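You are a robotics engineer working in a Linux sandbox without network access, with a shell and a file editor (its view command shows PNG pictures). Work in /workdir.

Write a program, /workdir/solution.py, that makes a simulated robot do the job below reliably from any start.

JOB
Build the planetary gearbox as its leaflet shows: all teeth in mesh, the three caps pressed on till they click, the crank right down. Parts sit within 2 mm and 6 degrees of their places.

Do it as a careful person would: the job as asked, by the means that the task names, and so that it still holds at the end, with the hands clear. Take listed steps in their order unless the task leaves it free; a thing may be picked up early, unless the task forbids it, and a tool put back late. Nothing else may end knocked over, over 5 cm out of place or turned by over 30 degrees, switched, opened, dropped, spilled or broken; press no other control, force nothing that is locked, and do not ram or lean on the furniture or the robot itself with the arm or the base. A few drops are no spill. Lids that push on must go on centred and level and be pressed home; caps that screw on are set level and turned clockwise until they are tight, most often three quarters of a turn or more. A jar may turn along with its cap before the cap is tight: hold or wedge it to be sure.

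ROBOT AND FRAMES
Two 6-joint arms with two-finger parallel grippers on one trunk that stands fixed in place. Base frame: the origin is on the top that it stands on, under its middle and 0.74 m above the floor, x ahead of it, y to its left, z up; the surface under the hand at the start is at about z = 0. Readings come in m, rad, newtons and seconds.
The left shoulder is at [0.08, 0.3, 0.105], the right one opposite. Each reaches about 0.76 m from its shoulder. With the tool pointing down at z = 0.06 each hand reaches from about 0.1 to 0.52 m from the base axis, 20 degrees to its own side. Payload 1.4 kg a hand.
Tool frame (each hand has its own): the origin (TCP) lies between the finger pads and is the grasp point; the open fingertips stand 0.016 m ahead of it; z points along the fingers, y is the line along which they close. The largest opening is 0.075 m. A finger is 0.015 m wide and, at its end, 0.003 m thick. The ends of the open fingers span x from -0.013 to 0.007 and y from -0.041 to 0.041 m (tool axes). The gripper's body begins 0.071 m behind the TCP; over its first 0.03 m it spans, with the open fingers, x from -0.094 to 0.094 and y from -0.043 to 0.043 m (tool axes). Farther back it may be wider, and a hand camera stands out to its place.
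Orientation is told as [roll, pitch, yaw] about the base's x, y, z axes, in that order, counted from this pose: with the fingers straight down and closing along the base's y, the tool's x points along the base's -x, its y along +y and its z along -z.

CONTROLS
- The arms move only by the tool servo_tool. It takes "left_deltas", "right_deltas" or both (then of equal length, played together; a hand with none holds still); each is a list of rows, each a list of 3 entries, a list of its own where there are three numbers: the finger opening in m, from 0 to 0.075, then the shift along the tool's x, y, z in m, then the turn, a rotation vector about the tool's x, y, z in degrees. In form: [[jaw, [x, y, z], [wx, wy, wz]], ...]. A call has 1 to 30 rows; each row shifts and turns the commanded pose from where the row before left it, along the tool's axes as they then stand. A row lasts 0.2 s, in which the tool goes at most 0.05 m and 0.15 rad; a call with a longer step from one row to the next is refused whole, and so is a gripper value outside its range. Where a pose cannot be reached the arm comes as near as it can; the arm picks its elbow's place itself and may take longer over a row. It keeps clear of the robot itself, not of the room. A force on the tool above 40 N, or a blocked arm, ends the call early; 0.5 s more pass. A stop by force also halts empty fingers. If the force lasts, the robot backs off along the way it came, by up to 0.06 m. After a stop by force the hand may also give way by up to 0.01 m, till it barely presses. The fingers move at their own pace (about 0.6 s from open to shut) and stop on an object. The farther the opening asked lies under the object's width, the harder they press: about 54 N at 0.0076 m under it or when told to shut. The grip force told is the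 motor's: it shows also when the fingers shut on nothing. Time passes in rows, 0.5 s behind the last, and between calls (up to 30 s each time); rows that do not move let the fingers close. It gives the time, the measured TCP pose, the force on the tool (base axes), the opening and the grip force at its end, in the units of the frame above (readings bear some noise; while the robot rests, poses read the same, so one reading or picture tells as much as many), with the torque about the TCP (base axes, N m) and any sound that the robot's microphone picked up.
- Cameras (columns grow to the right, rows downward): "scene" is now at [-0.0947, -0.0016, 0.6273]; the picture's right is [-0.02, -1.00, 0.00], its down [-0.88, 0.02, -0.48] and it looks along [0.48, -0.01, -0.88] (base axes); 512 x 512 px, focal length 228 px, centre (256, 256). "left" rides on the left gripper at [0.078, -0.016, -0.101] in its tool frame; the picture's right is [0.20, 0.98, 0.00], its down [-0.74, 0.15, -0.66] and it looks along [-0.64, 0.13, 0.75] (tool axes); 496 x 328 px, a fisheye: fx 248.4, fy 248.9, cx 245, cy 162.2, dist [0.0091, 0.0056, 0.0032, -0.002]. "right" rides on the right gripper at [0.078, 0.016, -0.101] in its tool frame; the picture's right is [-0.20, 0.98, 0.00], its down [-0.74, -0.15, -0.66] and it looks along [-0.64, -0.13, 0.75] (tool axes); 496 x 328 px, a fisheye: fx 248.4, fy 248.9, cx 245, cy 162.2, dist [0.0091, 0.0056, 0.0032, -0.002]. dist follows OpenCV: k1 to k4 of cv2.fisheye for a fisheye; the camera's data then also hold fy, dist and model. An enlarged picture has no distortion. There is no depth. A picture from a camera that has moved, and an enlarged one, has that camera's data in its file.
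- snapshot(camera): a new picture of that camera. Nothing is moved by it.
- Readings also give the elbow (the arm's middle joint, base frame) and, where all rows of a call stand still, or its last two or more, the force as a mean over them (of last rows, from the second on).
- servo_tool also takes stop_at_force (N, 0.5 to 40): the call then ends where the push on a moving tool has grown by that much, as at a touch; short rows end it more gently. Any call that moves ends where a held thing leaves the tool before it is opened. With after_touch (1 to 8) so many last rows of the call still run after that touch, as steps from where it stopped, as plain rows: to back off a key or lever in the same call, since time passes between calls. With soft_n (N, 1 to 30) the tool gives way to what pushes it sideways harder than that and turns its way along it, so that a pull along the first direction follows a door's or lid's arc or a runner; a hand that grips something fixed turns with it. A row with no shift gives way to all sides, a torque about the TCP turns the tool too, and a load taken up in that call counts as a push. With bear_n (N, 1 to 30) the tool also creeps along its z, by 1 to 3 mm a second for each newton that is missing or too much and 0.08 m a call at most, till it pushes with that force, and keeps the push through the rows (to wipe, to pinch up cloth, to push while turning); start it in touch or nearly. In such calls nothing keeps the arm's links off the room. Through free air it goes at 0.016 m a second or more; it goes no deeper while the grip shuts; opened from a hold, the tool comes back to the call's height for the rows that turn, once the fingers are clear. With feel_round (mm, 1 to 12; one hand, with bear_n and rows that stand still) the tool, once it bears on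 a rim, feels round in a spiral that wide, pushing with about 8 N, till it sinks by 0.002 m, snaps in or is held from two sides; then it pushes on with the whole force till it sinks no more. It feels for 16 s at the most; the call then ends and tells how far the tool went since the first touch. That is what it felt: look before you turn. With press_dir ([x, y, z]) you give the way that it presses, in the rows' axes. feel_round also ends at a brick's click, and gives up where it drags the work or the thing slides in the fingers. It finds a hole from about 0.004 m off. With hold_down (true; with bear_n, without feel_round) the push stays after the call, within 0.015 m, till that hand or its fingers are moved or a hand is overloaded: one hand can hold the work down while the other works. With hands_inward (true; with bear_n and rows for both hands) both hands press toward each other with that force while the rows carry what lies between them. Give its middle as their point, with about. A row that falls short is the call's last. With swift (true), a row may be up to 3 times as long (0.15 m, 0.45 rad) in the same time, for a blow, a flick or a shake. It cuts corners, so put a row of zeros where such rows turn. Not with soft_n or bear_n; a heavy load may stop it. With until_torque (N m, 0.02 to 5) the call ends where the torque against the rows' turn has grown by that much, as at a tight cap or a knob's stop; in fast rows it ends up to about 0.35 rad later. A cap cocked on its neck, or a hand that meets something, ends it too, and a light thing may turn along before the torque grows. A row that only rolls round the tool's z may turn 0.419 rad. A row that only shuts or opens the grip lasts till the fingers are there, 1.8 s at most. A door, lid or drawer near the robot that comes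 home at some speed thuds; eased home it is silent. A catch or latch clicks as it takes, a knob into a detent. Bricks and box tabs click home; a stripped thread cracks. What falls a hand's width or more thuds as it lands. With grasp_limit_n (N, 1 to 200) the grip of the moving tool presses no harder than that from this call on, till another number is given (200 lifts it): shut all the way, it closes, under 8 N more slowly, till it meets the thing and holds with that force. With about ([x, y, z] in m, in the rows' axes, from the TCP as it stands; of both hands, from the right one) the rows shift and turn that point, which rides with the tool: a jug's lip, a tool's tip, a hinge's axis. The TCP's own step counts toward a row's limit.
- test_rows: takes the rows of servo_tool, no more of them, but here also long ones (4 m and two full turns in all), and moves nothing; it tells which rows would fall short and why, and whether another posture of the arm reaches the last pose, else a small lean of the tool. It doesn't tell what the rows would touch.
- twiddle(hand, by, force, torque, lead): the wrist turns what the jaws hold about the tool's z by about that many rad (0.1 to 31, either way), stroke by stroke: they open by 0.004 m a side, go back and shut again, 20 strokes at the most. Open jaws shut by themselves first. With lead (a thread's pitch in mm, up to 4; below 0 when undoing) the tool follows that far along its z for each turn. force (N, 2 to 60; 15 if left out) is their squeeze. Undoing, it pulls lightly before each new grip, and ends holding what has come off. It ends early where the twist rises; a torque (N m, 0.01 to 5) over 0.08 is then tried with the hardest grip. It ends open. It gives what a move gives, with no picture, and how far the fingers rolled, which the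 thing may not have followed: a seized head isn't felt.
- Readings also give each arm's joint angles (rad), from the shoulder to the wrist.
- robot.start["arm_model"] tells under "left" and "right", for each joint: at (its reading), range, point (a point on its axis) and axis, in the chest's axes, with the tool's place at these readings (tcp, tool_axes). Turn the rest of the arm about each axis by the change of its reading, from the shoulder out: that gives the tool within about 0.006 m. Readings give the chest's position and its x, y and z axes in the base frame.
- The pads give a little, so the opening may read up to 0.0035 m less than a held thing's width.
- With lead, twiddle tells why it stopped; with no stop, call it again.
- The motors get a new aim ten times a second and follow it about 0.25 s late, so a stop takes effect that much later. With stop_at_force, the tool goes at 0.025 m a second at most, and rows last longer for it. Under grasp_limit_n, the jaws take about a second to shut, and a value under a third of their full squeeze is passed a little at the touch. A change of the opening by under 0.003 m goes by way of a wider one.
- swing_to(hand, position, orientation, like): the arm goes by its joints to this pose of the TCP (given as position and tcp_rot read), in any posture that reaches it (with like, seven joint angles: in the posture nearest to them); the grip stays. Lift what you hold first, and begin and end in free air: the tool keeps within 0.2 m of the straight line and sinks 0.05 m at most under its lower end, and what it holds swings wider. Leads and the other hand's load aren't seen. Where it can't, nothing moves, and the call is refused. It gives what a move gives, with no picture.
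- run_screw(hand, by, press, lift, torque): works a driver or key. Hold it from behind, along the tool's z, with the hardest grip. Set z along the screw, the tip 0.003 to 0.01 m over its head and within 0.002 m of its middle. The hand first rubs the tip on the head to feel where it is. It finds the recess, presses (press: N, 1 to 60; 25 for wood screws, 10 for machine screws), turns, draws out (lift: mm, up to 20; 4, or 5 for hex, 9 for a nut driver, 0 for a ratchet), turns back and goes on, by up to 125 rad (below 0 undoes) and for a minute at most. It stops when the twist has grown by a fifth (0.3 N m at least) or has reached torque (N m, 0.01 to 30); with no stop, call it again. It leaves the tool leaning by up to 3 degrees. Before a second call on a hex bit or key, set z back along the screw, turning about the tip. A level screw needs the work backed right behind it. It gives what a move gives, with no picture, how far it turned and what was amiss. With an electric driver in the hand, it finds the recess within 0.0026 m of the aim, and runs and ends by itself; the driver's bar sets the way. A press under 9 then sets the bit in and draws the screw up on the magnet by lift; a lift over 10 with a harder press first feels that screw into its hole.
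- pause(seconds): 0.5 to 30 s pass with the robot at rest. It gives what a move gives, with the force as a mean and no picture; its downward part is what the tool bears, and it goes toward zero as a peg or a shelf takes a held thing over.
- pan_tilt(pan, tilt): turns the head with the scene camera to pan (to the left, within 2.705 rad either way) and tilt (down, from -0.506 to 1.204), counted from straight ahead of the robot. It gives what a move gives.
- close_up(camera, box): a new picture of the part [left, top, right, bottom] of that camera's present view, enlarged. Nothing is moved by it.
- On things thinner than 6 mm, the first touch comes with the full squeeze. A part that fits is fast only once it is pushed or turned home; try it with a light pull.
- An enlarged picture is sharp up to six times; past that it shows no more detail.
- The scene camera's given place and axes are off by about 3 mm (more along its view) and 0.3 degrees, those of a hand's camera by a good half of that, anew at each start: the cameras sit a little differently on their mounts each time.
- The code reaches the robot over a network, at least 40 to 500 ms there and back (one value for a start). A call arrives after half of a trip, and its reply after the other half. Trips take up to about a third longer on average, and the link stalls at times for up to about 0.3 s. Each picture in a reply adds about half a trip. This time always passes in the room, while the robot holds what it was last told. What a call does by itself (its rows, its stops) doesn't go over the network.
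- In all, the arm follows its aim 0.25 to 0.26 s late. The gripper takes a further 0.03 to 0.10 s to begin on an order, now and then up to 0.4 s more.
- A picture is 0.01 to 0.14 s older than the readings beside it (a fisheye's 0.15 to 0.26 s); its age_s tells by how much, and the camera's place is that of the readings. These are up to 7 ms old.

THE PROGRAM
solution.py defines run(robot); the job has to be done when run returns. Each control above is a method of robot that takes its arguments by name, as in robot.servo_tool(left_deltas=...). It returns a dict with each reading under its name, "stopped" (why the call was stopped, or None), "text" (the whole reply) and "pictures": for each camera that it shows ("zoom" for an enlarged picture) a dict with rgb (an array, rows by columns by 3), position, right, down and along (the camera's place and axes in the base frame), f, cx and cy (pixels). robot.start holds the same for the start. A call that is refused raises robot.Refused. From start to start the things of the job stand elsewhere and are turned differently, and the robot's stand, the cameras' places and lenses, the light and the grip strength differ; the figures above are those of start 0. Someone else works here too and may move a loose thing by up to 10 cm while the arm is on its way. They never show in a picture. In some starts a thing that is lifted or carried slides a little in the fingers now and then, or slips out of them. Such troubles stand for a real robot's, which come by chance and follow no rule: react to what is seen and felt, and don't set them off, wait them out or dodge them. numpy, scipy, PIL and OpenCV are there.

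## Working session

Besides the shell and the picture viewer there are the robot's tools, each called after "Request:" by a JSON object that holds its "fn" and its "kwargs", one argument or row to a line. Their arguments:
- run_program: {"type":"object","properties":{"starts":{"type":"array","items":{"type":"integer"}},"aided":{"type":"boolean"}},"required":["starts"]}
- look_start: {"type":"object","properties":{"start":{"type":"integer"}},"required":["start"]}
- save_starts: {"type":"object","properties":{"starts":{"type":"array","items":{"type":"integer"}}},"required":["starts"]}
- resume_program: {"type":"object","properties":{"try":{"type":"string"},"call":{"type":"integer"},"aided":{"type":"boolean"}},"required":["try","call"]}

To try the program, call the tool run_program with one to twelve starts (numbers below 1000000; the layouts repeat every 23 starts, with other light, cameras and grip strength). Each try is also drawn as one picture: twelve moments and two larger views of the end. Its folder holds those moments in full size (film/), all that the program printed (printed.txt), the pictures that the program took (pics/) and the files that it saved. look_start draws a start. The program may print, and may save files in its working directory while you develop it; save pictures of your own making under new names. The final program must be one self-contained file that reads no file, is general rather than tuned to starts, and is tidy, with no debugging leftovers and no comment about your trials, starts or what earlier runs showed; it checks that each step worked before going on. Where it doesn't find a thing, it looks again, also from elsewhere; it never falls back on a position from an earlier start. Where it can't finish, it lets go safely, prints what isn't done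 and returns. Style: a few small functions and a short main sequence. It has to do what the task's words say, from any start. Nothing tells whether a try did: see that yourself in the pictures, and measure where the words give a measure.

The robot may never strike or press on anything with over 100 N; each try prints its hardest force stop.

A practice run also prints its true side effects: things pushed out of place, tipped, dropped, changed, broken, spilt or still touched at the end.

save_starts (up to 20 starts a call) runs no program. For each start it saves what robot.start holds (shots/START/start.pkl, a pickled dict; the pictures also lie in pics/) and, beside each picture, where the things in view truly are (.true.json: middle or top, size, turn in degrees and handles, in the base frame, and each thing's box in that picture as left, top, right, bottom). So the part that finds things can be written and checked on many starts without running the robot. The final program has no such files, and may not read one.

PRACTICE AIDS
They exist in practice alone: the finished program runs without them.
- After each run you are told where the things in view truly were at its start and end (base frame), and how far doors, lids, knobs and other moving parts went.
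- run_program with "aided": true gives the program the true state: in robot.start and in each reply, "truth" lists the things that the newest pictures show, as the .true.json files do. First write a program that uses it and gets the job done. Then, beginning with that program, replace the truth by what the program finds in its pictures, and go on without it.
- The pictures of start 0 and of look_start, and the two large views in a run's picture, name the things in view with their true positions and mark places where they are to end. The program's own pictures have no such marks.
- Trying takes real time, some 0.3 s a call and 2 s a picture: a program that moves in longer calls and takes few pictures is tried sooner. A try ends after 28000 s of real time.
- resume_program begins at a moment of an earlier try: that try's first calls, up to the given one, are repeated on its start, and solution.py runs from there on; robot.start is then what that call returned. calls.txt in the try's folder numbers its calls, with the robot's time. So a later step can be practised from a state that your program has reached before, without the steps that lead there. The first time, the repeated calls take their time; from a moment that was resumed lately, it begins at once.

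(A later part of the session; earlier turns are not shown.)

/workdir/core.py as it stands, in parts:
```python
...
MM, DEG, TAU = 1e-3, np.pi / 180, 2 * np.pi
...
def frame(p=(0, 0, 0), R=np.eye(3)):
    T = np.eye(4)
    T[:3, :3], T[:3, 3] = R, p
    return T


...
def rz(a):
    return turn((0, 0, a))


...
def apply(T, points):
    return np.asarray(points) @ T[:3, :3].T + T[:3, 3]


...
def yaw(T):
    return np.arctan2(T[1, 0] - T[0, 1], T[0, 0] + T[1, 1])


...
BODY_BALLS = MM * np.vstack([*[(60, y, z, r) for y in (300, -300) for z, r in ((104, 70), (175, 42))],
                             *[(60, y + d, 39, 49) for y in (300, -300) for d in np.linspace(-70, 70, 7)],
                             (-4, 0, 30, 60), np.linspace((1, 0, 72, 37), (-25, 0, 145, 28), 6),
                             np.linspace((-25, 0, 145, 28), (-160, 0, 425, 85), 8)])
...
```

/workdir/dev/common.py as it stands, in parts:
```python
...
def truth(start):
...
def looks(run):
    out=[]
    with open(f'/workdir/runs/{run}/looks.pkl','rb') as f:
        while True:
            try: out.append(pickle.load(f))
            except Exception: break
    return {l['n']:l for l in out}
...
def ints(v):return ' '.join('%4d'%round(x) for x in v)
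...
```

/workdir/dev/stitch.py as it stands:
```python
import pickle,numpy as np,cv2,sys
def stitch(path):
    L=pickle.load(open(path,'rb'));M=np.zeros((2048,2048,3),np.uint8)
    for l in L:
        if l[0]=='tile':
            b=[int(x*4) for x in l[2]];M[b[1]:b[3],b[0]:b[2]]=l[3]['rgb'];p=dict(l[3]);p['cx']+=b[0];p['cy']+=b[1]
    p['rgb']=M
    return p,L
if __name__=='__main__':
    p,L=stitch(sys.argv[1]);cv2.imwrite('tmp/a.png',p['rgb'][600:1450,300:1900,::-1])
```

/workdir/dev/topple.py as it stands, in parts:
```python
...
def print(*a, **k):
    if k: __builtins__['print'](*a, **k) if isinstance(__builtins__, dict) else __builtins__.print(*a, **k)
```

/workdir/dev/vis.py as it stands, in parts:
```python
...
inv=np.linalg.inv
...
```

View /workdir/runs/045_start39/film.png

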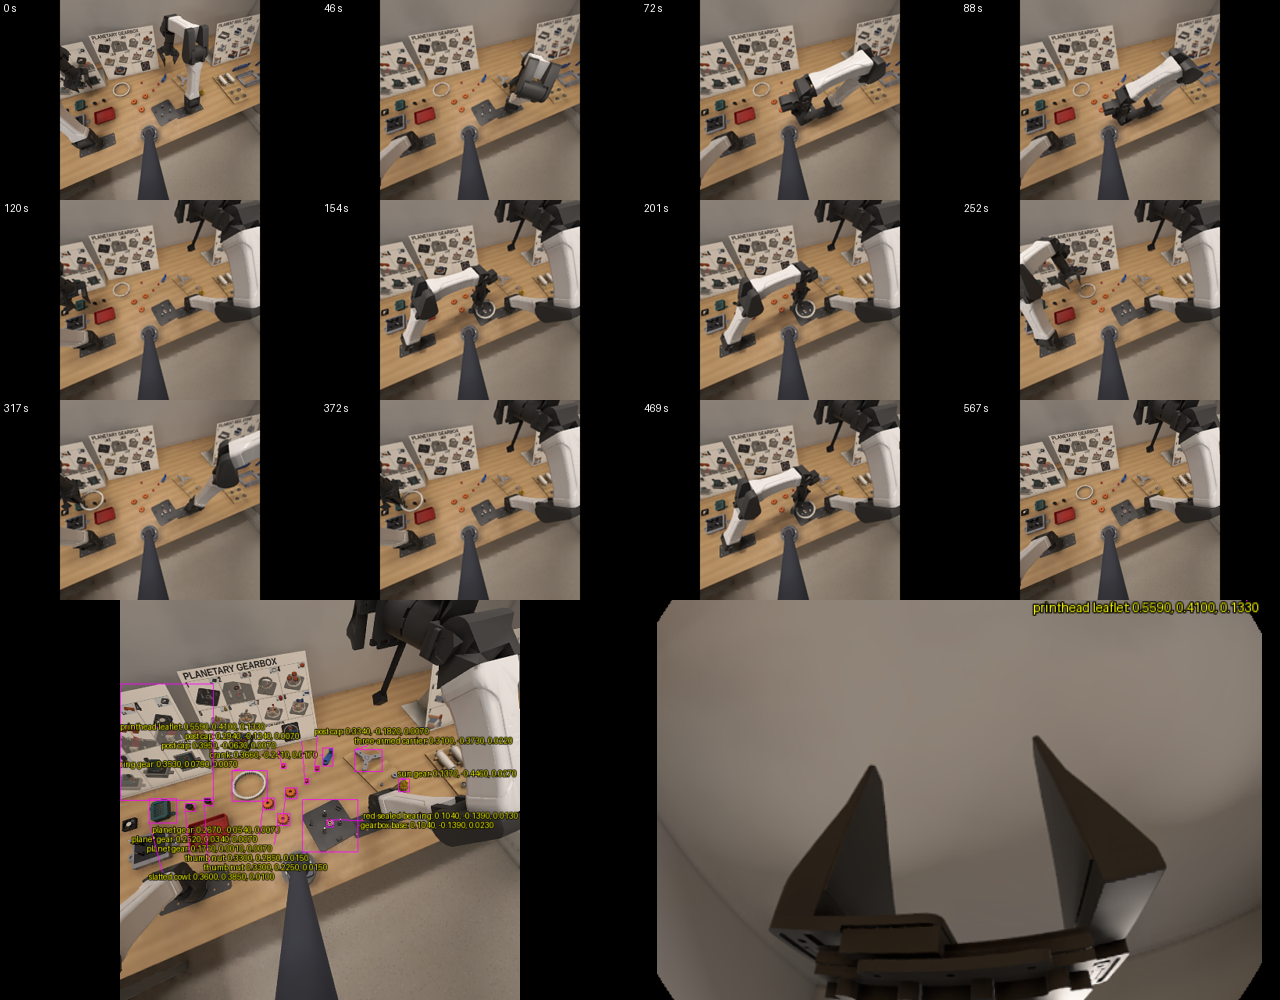

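```bash
cd /workdir && export OMP_NUM_THREADS=1 OPENBLAS_NUM_THREADS=1 && python tools/show.py 2 1.4 045_start39:64r,65,68r,69 && cat src/20_meshes.py | sed -n 70,156p
```

```text
def loft(sections):
    """Sections are (outline, height), in millimetres."""
    return np.array([np.c_[xy, np.full(len(xy), z)] for xy, z in sections]) * MM


def lathe(profile, sides=48, at=(0, 0)):
    return loft([(arc(r, 0, 360, sides + 1, at)[:-1], z) for r, z in profile])


def solid(*sections):
    (bottom, low), (top, high) = sections[0], sections[-1]
    return loft([(0 * bottom + bottom.mean(0), low), *sections, (0 * top + top.mean(0), high)])


def mirrored(*half):
    return np.vstack([np.multiply(half, (1.0, -1.0)), half[::-1]])


def around(piece, count, first=0.0):
    return [apply(rz(first + k * TAU / count), piece) for k in range(count)]


def teeth(count, full, thin, low):
    full, thin = mirrored(*full), mirrored(*thin)
    return around(solid((thin, low), (full, low + 1.85), (full, low + 12.15), (thin, low + 14)), count)


def base_mesh():
    plate = np.vstack([arc(14.1, 0, 90, 9, (57.9, 57.9)) @ rz(-k * TAU / 4)[:2, :2] for k in range(4)])
    seat = lathe([(15, 8.5), (14.45, 8.5), (14.45, 11.3), (11.45, 11.3), (11.45, 8.5), (11, 8.5)])
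    post = lathe([(9, 8.5), (8, 8.5), (8, 16), (5, 16), (5, 30), (4.33, 31), (3.4, 31), (3.4, 43.6), (2.43, 45),
                  (0, 45)], 24, (33.75, 0))
    ledge, wall, lip = (mirrored((a, 9), (b, 9)) for a, b in ((55.9, 62.4), (62.4, 67), (63.95, 67)))
    return Mesh([solid((plate, 2.1), (plate, 8.5)), seat, *around(post, 3, TAU / 4),
                 *around(solid((ledge, 8.5), (ledge, 16)), 3, -TAU / 4),
                 *around(solid((wall, 8.5), (wall, 19.8), (lip, 22.1)), 3, -TAU / 4)])


def bearing_mesh():
    seal = [(9.37, 7), (9.37, 6.95), (6.04, 6.95), (6.04, 7)]
    return Mesh([lathe([(5, 0.2), (11, 0.2), (11, 7), *seal, (4, 7), (4, 0.2), (5, 0.2)])], glare=45)


def ring_mesh():
    return Mesh([lathe([(57, 0), (61.8, 0), (61.8, 14), (55.64, 14), (55.64, 0), (57, 0)], 84),
                 *teeth(42, [(50.96, 0.93), (55.6, 3.37)], [(52.13, 0.34), (55.6, 1.3)], 0)])


def planet_mesh():
    full, thin = [(15.4, 1.98), (18.2, 2.04), (21.06, 0.59)], [(15.4, 0.68), (17.5, 0.62), (19.74, 0.2)]
    return Mesh([lathe([(7, 0), (15.7, 0), (15.7, 14), (5.84, 14), (5.84, 0), (7, 0)], 30), *teeth(15, full, thin, 0)])


def sun_mesh():
    return Mesh([lathe([(0, 0), (2.7, 0), (3.7, 1), (3.7, 6.85), (11.88, 6.85), (11.88, 20.85), (9.03, 20.85),
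                        (9.03, 40.7), (8, 42.1), (0, 42.1)], 36),
                 lathe([(7.1, 42.1), (6.96, 42.1), (6.96, 52), (5.44, 54), (0, 54)], 6),
                 *teeth(12, [(11.6, 1.76), (14.5, 2.01), (17.29, 0.54)], [(11.6, 0.6), (14, 0.58), (16, 0.19)], 6.85)])


def carrier_mesh():
    third = np.vstack([arc(9, 0, 180, 13, (0, 51.9)), arc(18, 120, 180, 9)])
    shape = np.vstack([third @ rz(-k * TAU / 3)[:2, :2] for k in range(3)])
    return Mesh([solid((shape, 0), (shape, 4.5)), lathe([(10, 4.5), (9.45, 4.5), (9.45, 0)]),
                 *around(lathe([(4.5, 4.5), (3.8, 4.5), (3.8, 0)], 24, (33.75, 0)), 3, TAU / 4)])


def cap_mesh():
    return Mesh([lathe([(0, 8.7), (3.85, 8.7), (3.85, 0), (8, 0), (8, 11.58), (7, 12.13), (0, 13)])])


def crank_mesh():
    shape = np.vstack([arc(9, -85.2, 85.2, 17, (48, 0)), arc(13, 85.2, 274.8, 25)])
    return Mesh([solid((shape, 0), (shape, 9.4)), lathe([(8, 9.4), (7.5, 9.4), (7.5, 0)], 6),
                 lathe([(6.65, 9.4), (7.94, 30.1), (6.56, 32.3), (0, 32.3)], 32, (48, 0))])


# Sections of a finger in the tool's axes (mm): z, front, back, inner face, outer face in front and at the back.
FINGER = np.array([[-71, 6.5, -80, 4, 25, 15], [-43.3, 6.5, -55.7, 2.66, 21.24, 12], [-9.7, 6.6, -26.4, 0.6, 7.23, 6.5],
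                   [13.7, 6.6, -5.5, -0.14, 3.29, 2.8], [15.2, 6.6, -3.75, 0.05, 2.65, 2.4],
                   [15.7, 4.15, -2.85, 0.26, 1.8, 1.8]])


def finger_mesh(gap):
    one = solid(*[(np.array([(back, inner), (front, inner), (front, thick), (back, thin)]) + (0, gap / 2 / MM), z)
                  for z, front, back, inner, thick, thin in FINGER])
    return Mesh([one, one[:, ::-1] * (1, -1, 1)], creases=False)
```

View /workdir/tmp/a.png

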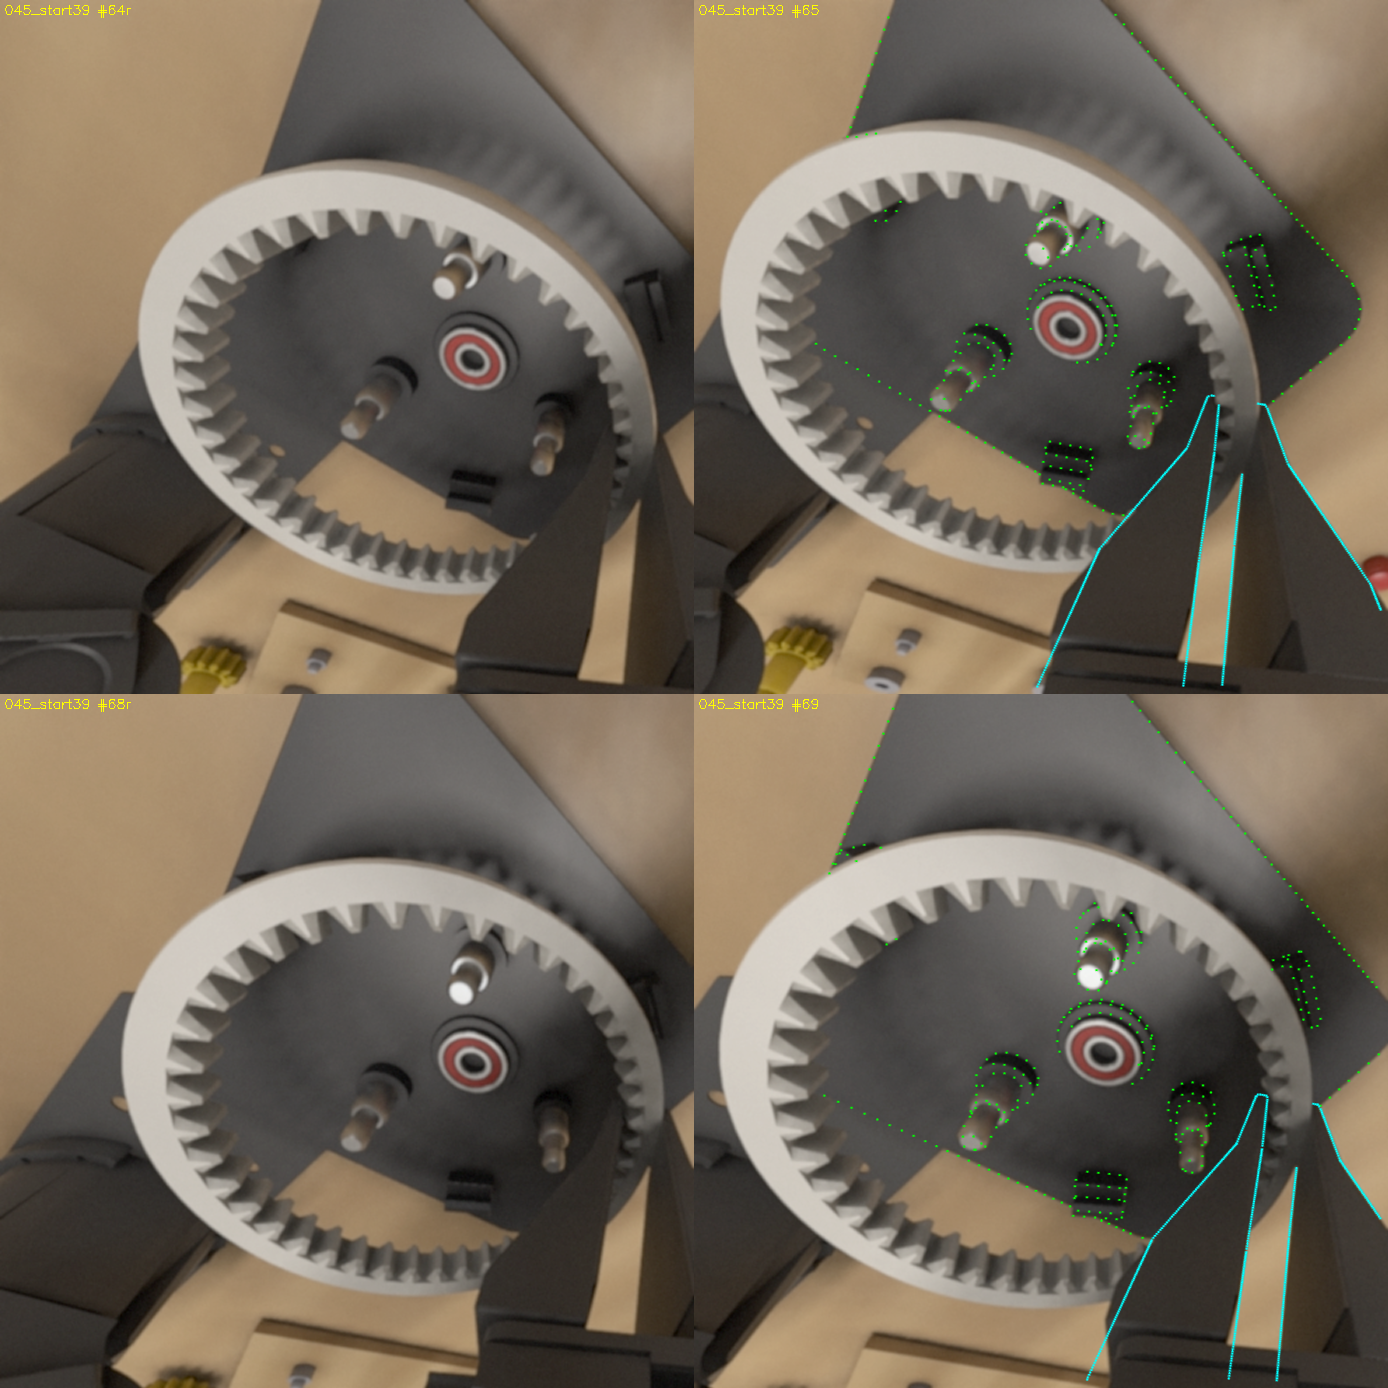

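```bash
cd /workdir/dev && export OMP_NUM_THREADS=1 OPENBLAS_NUM_THREADS=1 && cat > t61.py <<'E'
from common import *
L=looks('045_start39')
B=[T for k,T,_ in truth(16) if k=='base'][0]
print(B[:3,3],yaw(B)/DEG)
rim=np.array([(61.8e-3*np.cos(a),61.8e-3*np.sin(a),0) for a in np.linspace(0,TAU,720)])
for n in (23,25,32,44,51,65,67,69):
    l=L[n];ring=[T for k,T in l['others'] if k=='ring gear'][0]
    print(n,'base',ints(l['pose'][:3,3]*1e3),yaw(l['pose'])/DEG)
    Bt=frame(B[:3,3])@rz(yaw(B)+round((yaw(l['pose'])-yaw(B))/(TAU/4))*TAU/4)
    R=Bt@inv(l['pose'])@ring
    P=apply(R,rim)
    d=norm(P-(0.06,-0.23,0.039),axis=1);k=d.argmin()
    d2=norm(P[:,:2]-(0.096,-0.2),axis=1);j=d2.argmin()
    print('   ring',np.round(R[:3,3]*1e3,1),'up',np.round(R[:2,2]/DEG,1),'ball %.1f at'%(d[k]*1e3),ints(P[k]*1e3),' corner',ints(P[j]*1e3),'ymin',ints(P[P[:,1].argmin()]*1e3))
for s in range(23):
    B=[T for k,T,_ in truth(s) if k=='base'][0]
    d=norm(BODY_BALLS[:,:3]-(B[:3,3]+(0,0,.039)),axis=1)-BODY_BALLS[:,3]-.0618
    print(s,ints(B[:2,3]*1e3),'%.0f'%(d.min()*1e3),end=' | ')
E
python t61.py; grep -c . ../runs/040_start16/calls.txt; cat ../runs/040_start16/printed.txt; sed -n 60,130p ../runs/040_start16/calls.txt | cut -c1-100 | awk '{printf "%s; ", $0} END {print ""}' | cut -c1-3000
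```

```text
854
The gearbox is built.
60 90.0 s servo_tool; 61 91.5 s servo_tool; 62 92.8 s servo_tool; 63 94.2 s servo_tool; 64 95.3 s pause; 65 95.5 s close_up; 66 95.9 s close_up; 67 97.8 s servo_tool; 68 104.7 s servo_tool; 69 111.3 s servo_tool; 70 113.2 s servo_tool; 71 119.6 s servo_tool; 72 120.8 s pause; 73 121.0 s close_up; 74 124.8 s servo_tool; 75 125.9 s pause; 76 126.1 s close_up; 77 127.6 s servo_tool; 78 128.8 s pause; 79 128.9 s close_up; 80 130.4 s servo_tool; 81 131.7 s servo_tool; 82 132.8 s pause; 83 133.0 s close_up; 84 134.5 s servo_tool; 85 136.1 s servo_tool; 86 138.6 s servo_tool; 87 139.7 s pause; 88 139.9 s close_up; 89 146.8 s servo_tool; 90 147.7 s servo_tool; 91 148.8 s pause; 92 149.0 s close_up; 93 150.6 s servo_tool; 94 151.8 s pause; 95 151.9 s close_up; 96 152.4 s close_up; 97 154.2 s servo_tool; 98 155.4 s pause; 99 155.5 s close_up; 100 155.9 s close_up; 101 157.3 s servo_tool; 102 158.6 s servo_tool; 103 159.9 s servo_tool; 104 161.1 s servo_tool; 105 162.4 s servo_tool; 106 163.6 s pause; 107 163.7 s close_up; 108 164.2 s close_up; 109 165.7 s servo_tool; 110 166.9 s servo_tool; 111 168.2 s servo_tool; 112 169.5 s servo_tool; 113 170.7 s servo_tool; 114 171.9 s pause; 115 172.0 s close_up; 116 172.6 s close_up; 117 174.2 s servo_tool; 118 175.7 s servo_tool; 119 177.2 s servo_tool; 120 178.4 s servo_tool; 121 179.7 s servo_tool; 122 180.9 s pause; 123 181.1 s close_up; 124 181.8 s close_up; 125 183.2 s servo_tool; 126 184.4 s pause; 127 184.6 s close_up; 128 184.9 s close_up; 129 186.8 s servo_tool; 130 187.9 s pause; Traceback (most recent call last):
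  File "/workdir/dev/t61.py", line 3, in <module>
    B=[T for k,T,_ in truth(16) if k=='base'][0]
                      ~~~~~^^^^
  File "/workdir/dev/common.py", line 10, in truth
    for t in json.load(open(f'/workdir/shots/{start%23}/pics/000_scene.true.json'))['things']:
                       ~~~~^^^^^^^^^^^^^^^^^^^^^^^^^^^^^^^^^^^^^^^^^^^^^^^^^^^^^^^
FileNotFoundError: [Errno 2] No such file or directory: '/workdir/shots/16/pics/000_scene.true.json'
```

```bash
cd /workdir && ls shots; ls runs/040_start16 runs/040_start16/pics | head -30
```

```text
0
1
10
11
12
19
2
3
4
5
6
7
8
9
runs/040_start16:
calls.txt
film
film.png
pics
printed.txt
solution.py

runs/040_start16/pics:
000_left.json
000_left.png
000_right.json
000_right.png
000_scene.json
000_scene.png
001_zoom.json
001_zoom.png
002_zoom.json
002_zoom.png
008_zoom.json
008_zoom.png
009_zoom.json
009_zoom.png
010_zoom.json
010_zoom.png
011_zoom.json
011_zoom.png
012_zoom.json
012_zoom.png
013_zoom.json
```

Request:
{"fn": "save_starts", "kwargs": {
  "starts": [12,13,14,15,16,17,18,19,20,21,22]
}}

```text
shots/12: start.pkl, pics/000_scene.true.json, pics/000_right.true.json, pics/000_left.true.json
shots/13: start.pkl, pics/000_scene.true.json, pics/000_right.true.json, pics/000_left.true.json
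shots/14: start.pkl, pics/000_scene.true.json, pics/000_right.true.json, pics/000_left.true.json
shots/15: start.pkl, pics/000_scene.true.json, pics/000_right.true.json, pics/000_left.true.json
shots/16: start.pkl, pics/000_scene.true.json, pics/000_right.true.json, pics/000_left.true.json
shots/17: start.pkl, pics/000_scene.true.json, pics/000_right.true.json, pics/000_left.true.json
shots/18: start.pkl, pics/000_scene.true.json, pics/000_right.true.json, pics/000_left.true.json
shots/19: start.pkl, pics/000_scene.true.json, pics/000_right.true.json, pics/000_left.true.json
shots/20: start.pkl, pics/000_scene.true.json, pics/000_right.true.json, pics/000_left.true.json
shots/21: start.pkl, pics/000_scene.true.json, pics/000_right.true.json, pics/000_left.true.json
shots/22: start.pkl, pics/000_scene.true.json, pics/000_right.true.json, pics/000_left.true.json
```

```bash
cd /workdir/dev && export OMP_NUM_THREADS=1 OPENBLAS_NUM_THREADS=1 && python t61.py
```

```text
[ 0.1  -0.14  0.  ] -82.0
23 base  109 -139    6 -84.08098637604121
   ring [ 101.6 -138.6   81.4] up [-1. -0.] ball 57.1 at   75 -195   81  corner   96 -200   81 ymin  102 -200   81
25 base  107 -139    0 -84.7548797059464
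   ring [ 103.5 -141.    45.3] up [4.5 8. ] ball 41.3 at   77 -196   55  corner   96 -202   54 ymin  104 -202   54
32 base  106 -137   -1 -84.53897970494738
   ring [ 106.2 -141.7   48. ] up [3.1 5.4] ball 41.3 at   78 -196   55  corner   95 -202   54 ymin  107 -203   54
44 base  107 -138    0 -84.12583345678091
   ring [ 103.8 -139.7   49.4] up [2.9 3.9] ball 41.8 at   77 -195   55  corner   96 -201   54 ymin  104 -201   54
51 base  106 -138    0 -84.1675677893789
   ring [ 108.5 -142.3   47.2] up [2.6 6.3] ball 41.8 at   79 -196   55  corner   95 -202   54 ymin  109 -204   54
65 base  107 -139    0 -83.41945236825613
   ring [ 105.1 -142.    49.3] up [1.9 4.9] ball 40.6 at   77 -197   55  corner   96 -203   55 ymin  105 -204   55
67 base  106 -139    0 -83.36909670747028
   ring [ 104.4 -142.    46. ] up [3.5 7.3] ball 40.5 at   77 -197   55  corner   95 -203   54 ymin  105 -203   54
69 base  106 -137    0 -83.60559027796522
   ring [ 105.2 -143.8   42.5] up [ 3.6 11.1] ball 40.1 at   77 -197   55  corner   96 -204   55 ymin  106 -204   54
0  240  -63 130 | 1  163   26 47 | 2  260 -273 80 | 3  290 -260 111 | 4  264 -268 85 | 5  189   26 73 | 6  303 -224 131 | 7  266 -242 92 | 8  293 -231 120 | 9  146 -124 26 | 10  232   44 118 | 11  264 -193 97 | 12  148 -147 10 | 13  297   70 175 | 14  207 -110 79 | 15  236 -211 66 | 16  104 -139 -10 | 17  183   32 68 | 18  224 -223 53 | 19  278   76 156 | 20  230 -200 62 | 21  248 -177 85 | 22  310 -235 135 | 
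```

```bash
cd /workdir && cat src/35_find.py; tail -25 runs/045_start42/dev.txt | cut -c1-200
```

```text
# ---------------------------------------------------------------- finding parts

LIT_WOOD, SHADED_WOOD = np.array([0.185, 0.31]), np.array([0.22, 0.37])
TABLE_CORNER, TABLE_SIZE = np.array([-0.1, -0.78]), (730, 1420)


def cells_at(places):
    return np.int32((places - TABLE_CORNER) / MM)


def blank(mask, places):
    """Clears a mask between some places on the table and a little beyond them."""
    for thickness in (cv2.FILLED, 20):
        cv2.drawContours(mask, [cv2.convexHull(cells_at(places)[:, ::-1])], 0, 0, thickness)


def colour_cast(rgb, wood=LIT_WOOD):
    """A camera's colour cast, from the wood of the table: the warmest of the common hues in one of its pictures."""
    found = hues(rgb[::3, ::3]).reshape(-1, 2)
    hue = np.quantile(np.vstack([wood, found[norm(found - wood, axis=1) < 0.28]]), 0.9, axis=0)
    for _ in range(5):
        hue = np.median(np.vstack([hue, found[norm(found - hue, axis=1) < 0.1]]), axis=0)
    return hue - wood


class Plan:
    """A view laid onto the table's plane, one cell a millimetre."""

    def __init__(self, view):
        self.view = view
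        cells = np.dstack([*np.indices(TABLE_SIZE), np.zeros(TABLE_SIZE)]) * MM + (*TABLE_CORNER, 0)
        uv = view.project(frame(), cells)
        rgb = cv2.GaussianBlur(view.sample(uv).clip(0), None, 0.6)
        a, b = (hues(rgb) - view.cast).transpose(2, 0, 1)
        self.seen = view.covers(uv) & (rgb.sum(2) > 3)
        wood = (abs(a - 0.2) < 0.09) & (abs(b - 0.37) < 0.2) & self.seen
        grey, light = (abs(a) < 0.11) & (abs(b) < 0.18), rgb[..., 1] / np.median(np.r_[150, rgb[wood, 1]])
        self.masks = {"wood": wood, "dark": grey & (light < 0.7), "pale": grey & (light > 0.6),
                      "red": (a > 0.5) & (b < 0.6 * a), "orange": (a > 0.35) & (b > 0.6 * a) & (b < 2 * a),
                      "yellow": (b > 0.7) & (b > 2.6 * a), "blue": (a < -0.07) & (b < -0.14)}

    def blobs(self, kind):
        """Patches of a kind's colour and about its size: where they are, and the mask around them."""
        cell = kind.radius / 12
        _, labels, boxes, middles = cv2.connectedComponentsWithStats(np.uint8(self.masks[kind.colour] & self.seen))
        sizes = boxes[:, 2:4].max(1) * MM / kind.radius
        mask = np.float32(sizes < 4.4)[labels]
        mask = np.pad(cv2.resize(mask, None, fx=MM / cell, fy=MM / cell, interpolation=cv2.INTER_AREA), 46)
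        apart = np.hypot(*np.mgrid[-24:25, -24:25])
        kernel = np.exp(-((apart - 11) / 2.5)**2 if kind is RING else -(apart / 12)**2)
        swell = cv2.filter2D(mask, -1, kernel / kernel.sum())
        peaks = list(np.argwhere((swell > 0.04) & (swell == cv2.dilate(swell, np.ones((13, 13))))))
        for middle in middles[(sizes < 3) & (boxes[:, 4] * MM**2 > 0.5 * kind.radius**2), ::-1] * MM / cell + 46:
            if all(norm(middle - peak) > 4 for peak in peaks):
                peaks.append(middle.astype(int))
        return [(TABLE_CORNER + (np.array([i, j]) - 45.5) * cell, mask[i - 28:i + 29, j - 28:j + 29]) for i, j in peaks]


@lru_cache
def attitudes(kind):
    """Ways in which a part may lie, the upright ones first."""
    upright = [rz(a) for a in kind.spins(10 * DEG)]
    tilts = [t * DEG for t in (8, 17, 30, 50, 70, 90, 110, 135, 160) if t <= kind.most_tilt]
    toppled = [rz(a) @ rx(t) @ rz(s - a) for t in tilts for a in np.arange(18) * TAU / 18 for s in kind.spins(20 * DEG)]
    return upright, toppled + [R @ rx(np.pi) for R in upright if kind.most_tilt == 180]


def shadow(points, eye):
    """Where the rays from a camera through the points meet the table."""
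    return eye[:2] + (points[:, :2] - eye[:2]) * (eye[2] / (eye[2] - points[:, 2:]))


def cover(kind, attitude, floor, eye, spot, mask):
    """How well a part's silhouette can be shifted to cover a blob (0 to 1), and the pose at which it does."""
    cell = kind.radius / 12
    pose = raised(attitude, floor - bottom(attitude, kind.points))
    points = apply(pose, kind.painted)
    middle = points.mean(0)
    shift = spot + (eye[:2] - spot) * middle[2] / eye[2] - middle[:2]
    shape = np.zeros((45, 45), np.float32)
    shape[tuple(((shadow(points + (*shift, 0), eye) - spot) / cell + 22.5).astype(int).clip(0, 44).T)] = 1
    shared = cv2.matchTemplate(mask, shape, cv2.TM_CCORR)
    nearby = cv2.matchTemplate(mask, cv2.dilate(shape, None, iterations=3), cv2.TM_CCORR)
    _, share, _, (j, i) = cv2.minMaxLoc(shared / (shape.sum() + nearby - shared))
    return share, frame((*(shift + cell * np.array([i - 6, j - 6])), 0)) @ pose


def surest_first(fits):
    return sorted(fits, key=lambda f: (0.45 - f.score) * f.length)


def explain(kind, view, blob, others, floor):
    """Fits of a part to a blob, in the attitudes that cover it best. Upright ones are believed sooner."""
    fits, eye = [], view.pose[:3, 3]
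    reaches = FAR_REACHES if view.f / eye[2] > 2500 else NEAR_REACHES
    for group, lean, favour in zip(attitudes(kind), (0.03, 0.3), (0.1, 0)):
        floors = (floor, floor + 0.015, floor - 0.015) if len(group) < 4 or kind is RING else (floor,)
        covers = sorted((cover(kind, R, z, eye, *blob) for R in group for z in floors), key=lambda c: -c[0])
        for k, (share, guess) in enumerate(covers[:60]):
            if share < 0.45 + k / 400 or k >= 10 and any(f.score > 0.6 for f in fits):
                break
            pose, score, length = fit(kind.mesh, guess, [view], others, reaches, (0.01, 0.01, 0.01, lean, lean, 0.3))
            fits.append(Fit(pose, score + favour, length * share))
        if not covers or covers[0][0] < 0.3 or kind is not CAP and any(f.score > 0.76 for f in fits):
            break
    return surest_first(fits)


def find(kind, plan, others=(), floor=0.0):
    """Every part of a kind that a view shows, the surest first."""
    found = [best for blob in plan.blobs(kind) for best in explain(kind, plan.view, blob, others, floor)[:1]]
    return surest_first(f for f in found if f.score > 0.53)
   bear #225 [0.0 0.0 0.0 | 0.0 0.0 0.0] F 0.3 0.4 13.8 g14.8 s 0.65 0.61
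   sits #227 [-2.2 1.4 2.2 | 0.7 0.9 5.5] F 0.3 0.0 0.2 g75.0 s 0.71 0.67
9 cap call 709 t915 cpu90
   find #228 cap ['241.9 71.0 36.8 t0 s0.98', '287.6 48.9 38.8 t54 s0.61']
   find #229 cap ['243.2 71.3 34.7 t1 s0.89', '283.1 109.9 38.1 t2 s0.80', '298.5 53.6 36.0 t3 s0.77']
TROUBLE the cap is gone #229 call 714 spot<go_to
  survey call 725 ['base 274 77 t0', 'cap 256 72 t0', 'cran 334 -43 t1']
9 cap call 725 t934 cpu96
TROUBLE no way to take the cap #229 call 725 detour_move<best_move<go_to
  survey call 734 ['base 274 77 t0', 'cap 256 72 t0', 'cran 334 -43 t1']
9 cap call 734 t934 cpu99
TROUBLE no way to take the cap #229 call 734 detour_move<best_move<go_to
  survey call 747 ['base 274 77 t0', 'cap 256 72 t0', 'cran 334 -43 t1']
9 cap call 747 t965 cpu102
TROUBLE no way to take the cap #229 call 747 detour_move<best_move<go_to
  survey call 756 ['base 274 77 t0', 'cap 256 72 t0', 'cran 334 -43 t1']
9 cap call 756 t965 cpu104
TROUBLE no way to take the cap #229 call 756 detour_move<best_move<go_to
  survey call 765 ['base 274 77 t0', 'cap 256 72 t0', 'cran 334 -43 t1']
9 cap call 765 t965 cpu107
TROUBLE no way to take the cap #229 call 765 detour_move<best_move<go_to
  survey call 780 ['base 274 77 t0', 'cap 256 72 t0', 'cran 334 -43 t1']
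9 cap call 780 t1011 cpu112
TROUBLE no way to take the cap #229 call 780 detour_move<best_move<go_to
END call 784 cpu113
```

```bash
cd /workdir && python - <<'E'
import glob,re
for f in sorted(glob.glob('runs/0[2-4]*/dev.txt')):
    k=0
    for line in open(f):
        if line.startswith('  survey'):
            it=re.findall(r"'(\w+) +(-?\d+) (-?\d+) t(\d+)'",line)
            if not it: continue
            bx,by=int(it[0][1]),int(it[0][2])
            near=[(n,int(x)-bx,int(y)-by,t) for n,x,y,t in it[1:] if (int(x)-bx)**2+(int(y)-by)**2<85**2]
            if near: print(f.split('/')[1],line.split()[2],near)
E
```

```text
021_start11 693 [('cap', -3, 28, '0')]
021_start11 733 [('cap', -3, 28, '0')]
021_start11 799 [('cap', -3, 28, '0')]
021_start11 825 [('cap', -3, 28, '0')]
025_start55 183 [('bear', 4, -1, '2')]
025_start55 249 [('bear', 4, -1, '2')]
030_start117 77 [('bear', 0, 1, '0')]
031_start1 394 [('cap', 69, 48, '71')]
031_start1 413 [('cap', 69, 48, '71')]
031_start1 478 [('cap', 69, 48, '71')]
031_start1 528 [('cap', 69, 48, '71')]
031_start1 570 [('cap', 69, 48, '71')]
031_start1 649 [('cap', 69, 48, '71')]
031_start11 619 [('cap', -16, 56, '0')]
039_start193 53 [('bear', -13, 6, '12')]
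045_start42 725 [('cap', -18, -5, '0')]
045_start42 734 [('cap', -18, -5, '0')]
045_start42 747 [('cap', -18, -5, '0')]
045_start42 756 [('cap', -18, -5, '0')]
045_start42 765 [('cap', -18, -5, '0')]
045_start42 780 [('cap', -18, -5, '0')]
```

```bash
cd /workdir && grep -n -B7 -A5 "survey call 693" runs/021_start11/dev.txt | cut -c1-170; echo; grep -n -B6 -A8 "survey call 619" runs/031_start11/dev.txt | cut -c1-170; echo; grep -B3 -A4 "survey call 394" runs/031_start1/dev.txt | cut -c1-200; tail -4 runs/031_start1/dev.txt | cut -c1-150; tail -12 runs/045_start41/dev.txt | cut -c1-150; ls runs/045_start41/*.pkl
```

```text
136-9 cap call 631 t670 cpu65
137-   find #205 cap ['484.7 -101.8 0.6 t1 s0.89']
138-  take right 484.9 -101.6 0.1 tilt 1 lean 20 off -0.5 0.2 -0.1 -0.8 1.3 0.6 bias -1.2 -2.6 0.6 2.9 -0.9 0.8
139-   reach #206 [-6.6 -1.7 -9.1 | -0.0 -0.4 0.1] F -1.0 0.5 -0.7 g28.1 s 0.51 0.70
140-   reach #207 [-4.3 -2.0 -10.8 | 0.1 0.2 0.2] F 1.3 0.6 -0.3 g28.1 s 0.48 0.70
141-TROUBLE the cap is not where it was #208 call 653 track<track<take<take
142-9 cap call 653 t698 cpu69
143:  survey call 693 ['base 263 -203 t0', 'cap 260 -175 t0', 'cran 407 -237 t0']
144-TROUBLE no way to take the cap #208 call 693 detour_move<best_move<go_to
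145-9 cap call 693 t742 cpu76
146-  survey call 733 ['base 263 -203 t0', 'cap 260 -175 t0', 'cran 407 -237 t0']
147-TROUBLE no way to take the cap #208 call 733 detour_move<best_move<go_to
148-9 cap call 733 t791 cpu84

122-   reach #73 [3.5 -2.2 -15.0 | 0.3 -0.7 -0.0] F -1.2 -0.1 -1.1 g28.1 s 0.81 0.00
123-   reach #74 [0.7 0.7 -14.9 | 0.2 -0.3 0.1] F -2.4 -1.8 -0.7 g28.1 s 0.78 0.00
124-   reach #75 [-0.4 0.8 1.6 | 0.1 -0.1 -0.1] F 1.2 1.4 0.2 g28.1 s 0.71 0.00
125-   reach #76 [-0.4 0.4 0.2 | -0.1 0.2 -0.1] F 0.4 0.8 -1.3 g28.1 s 0.74 0.00
126-READY lean 1 call 602
127-   call 605 t1227 {'heard': 'thud'}
128:  survey call 619 ['base 261 -196 t0', 'cran 296 -628 t90', 'bear 277 9 t0', 'ring 409 42 t0', 'plan 271 76 t0', 'plan 173 -31 t0', 'plan 153 45 t0', 'sun  347 -459 t
129-10 crank call 619 t1243 cpu315
130-   find #78 crank ['289.7 -657.4 19.9 t92 s0.78']
131-  take right 289.7 -657.4 19.9 tilt 92 lean 70 off 0.0 0.0 0.0 0.0 0.0 0.0 foot 0.0 0.0 0.0
132-   reach #79 [9.8 -5.1 -26.9 | -0.3 3.0 0.3] F -2.2 1.8 -0.3 g27.0 s 0.77 0.00
133-   reach #80 [0.8 -1.0 1.4 | 0.3 -2.9 -0.4] F 3.2 -1.5 0.6 g27.0 s 0.63 0.00
134-   reach #81 [1.5 -0.6 -0.8 | -0.1 -1.4 0.2] F 1.2 -1.5 0.5 g27.0 s 0.71 0.00
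135-   reach #82 [-0.5 -0.3 0.2 | -0.3 3.0 0.2] F 1.4 -1.1 0.0 g27.0 s 0.75 0.00
136-10 crank call 653 t1321 cpu322

   reach #54 [3.1 2.2 -0.4 | -0.2 -0.2 0.0] F -0.3 -0.3 -0.4 g38.0 s 0.65 0.00
   reach #55 [-0.6 -0.6 0.6 | 0.0 -0.0 -0.1] F -0.4 0.0 0.3 g38.0 s 0.71 0.00
READY lean 0 call 379
  survey call 394 ['base 164 26 t0', 'cap 470 -15 t0', 'cap 262 -126 t91', 'cap 233 74 t71', 'bear 330 -7 t0', 'ring 392 298 t0', 'plan 138 206 t0', 'plan 251 328 t0', 'plan 508 135 t0', 'sun  123 -20
7 cap call 394 t954 cpu230
   find #57 cap ['261.7 -121.3 5.6 t1 s0.66']
  take right 261.7 -121.3 5.6 tilt 1 lean 10 off 0.0 0.0 0.0 0.0 0.0 0.0 foot 0.0 0.0 0.0
TROUBLE the cap is not where it was #58 call 401 track<track<take<take
   reach #101 [-1.2 0.5 -1.1 | -0.2 0.0 0.2] F -1.5 1.8 -0.3 g37.8 s 0.71 0.00
READY lean 0 call 685
   call 688 t1680 {'heard': 'thud'}
END call 689 cpu373
10 crank call 680 t763 cpu82
   find #229 crank ['223.9 -219.5 52.2 t4 s0.78']
   base #230 -0.9 0.5 -0.4 -0.1 0.2 0.2 s0.84
   sits #232 [2.0 0.6 1.1 | -0.2 4.2 -0.4] F -0.3 0.4 -0.5 g75.0 s 0.65 0.82
  take right 224.4 -219.5 52.6 tilt 4 lean 0 off -0.3 -0.3 0.8 0.9 1.4 0.3 foot 10.3 -1.2 0.6
   reach #233 [-2.7 -0.4 -31.8 | 0.6 0.5 0.2] F -0.1 -1.3 -0.5 g38.0 s 0.72 0.82
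   reach #234 [-0.9 0.8 0.5 | 0.1 -0.2 0.1] F 0.5 0.5 0.3 g38.0 s 0.73 0.82
   base #236 0.0 0.0 0.0 -0.2 -0.0 -0.1 s0.74
   lower #238 [0.0 -0.4 0.9 | 0.6 -0.1 -0.2] F -0.6 -0.3 1.6 g23.9 s 0.72 0.86
   bear #238 [0.0 0.0 0.0 | 0.0 0.0 0.0] F 0.3 0.9 6.6 g23.9 s 0.72 0.86
   sits #240 [0.3 0.6 1.3 | -0.5 4.2 0.0] F -0.3 0.4 -0.9 g74.8 s 0.69 0.82
END call 719 cpu85
runs/045_start41/ckpt_129.pkl
runs/045_start41/ckpt_16.pkl
runs/045_start41/ckpt_185.pkl
runs/045_start41/ckpt_250.pkl
runs/045_start41/ckpt_314.pkl
runs/045_start41/ckpt_369.pkl
runs/045_start41/ckpt_429.pkl
runs/045_start41/ckpt_482.pkl
runs/045_start41/ckpt_544.pkl
runs/045_start41/ckpt_600.pkl
runs/045_start41/ckpt_621.pkl
runs/045_start41/ckpt_680.pkl
runs/045_start41/ckpt_72.pkl
runs/045_start41/looks.pkl
runs/045_start41/moves.pkl
```

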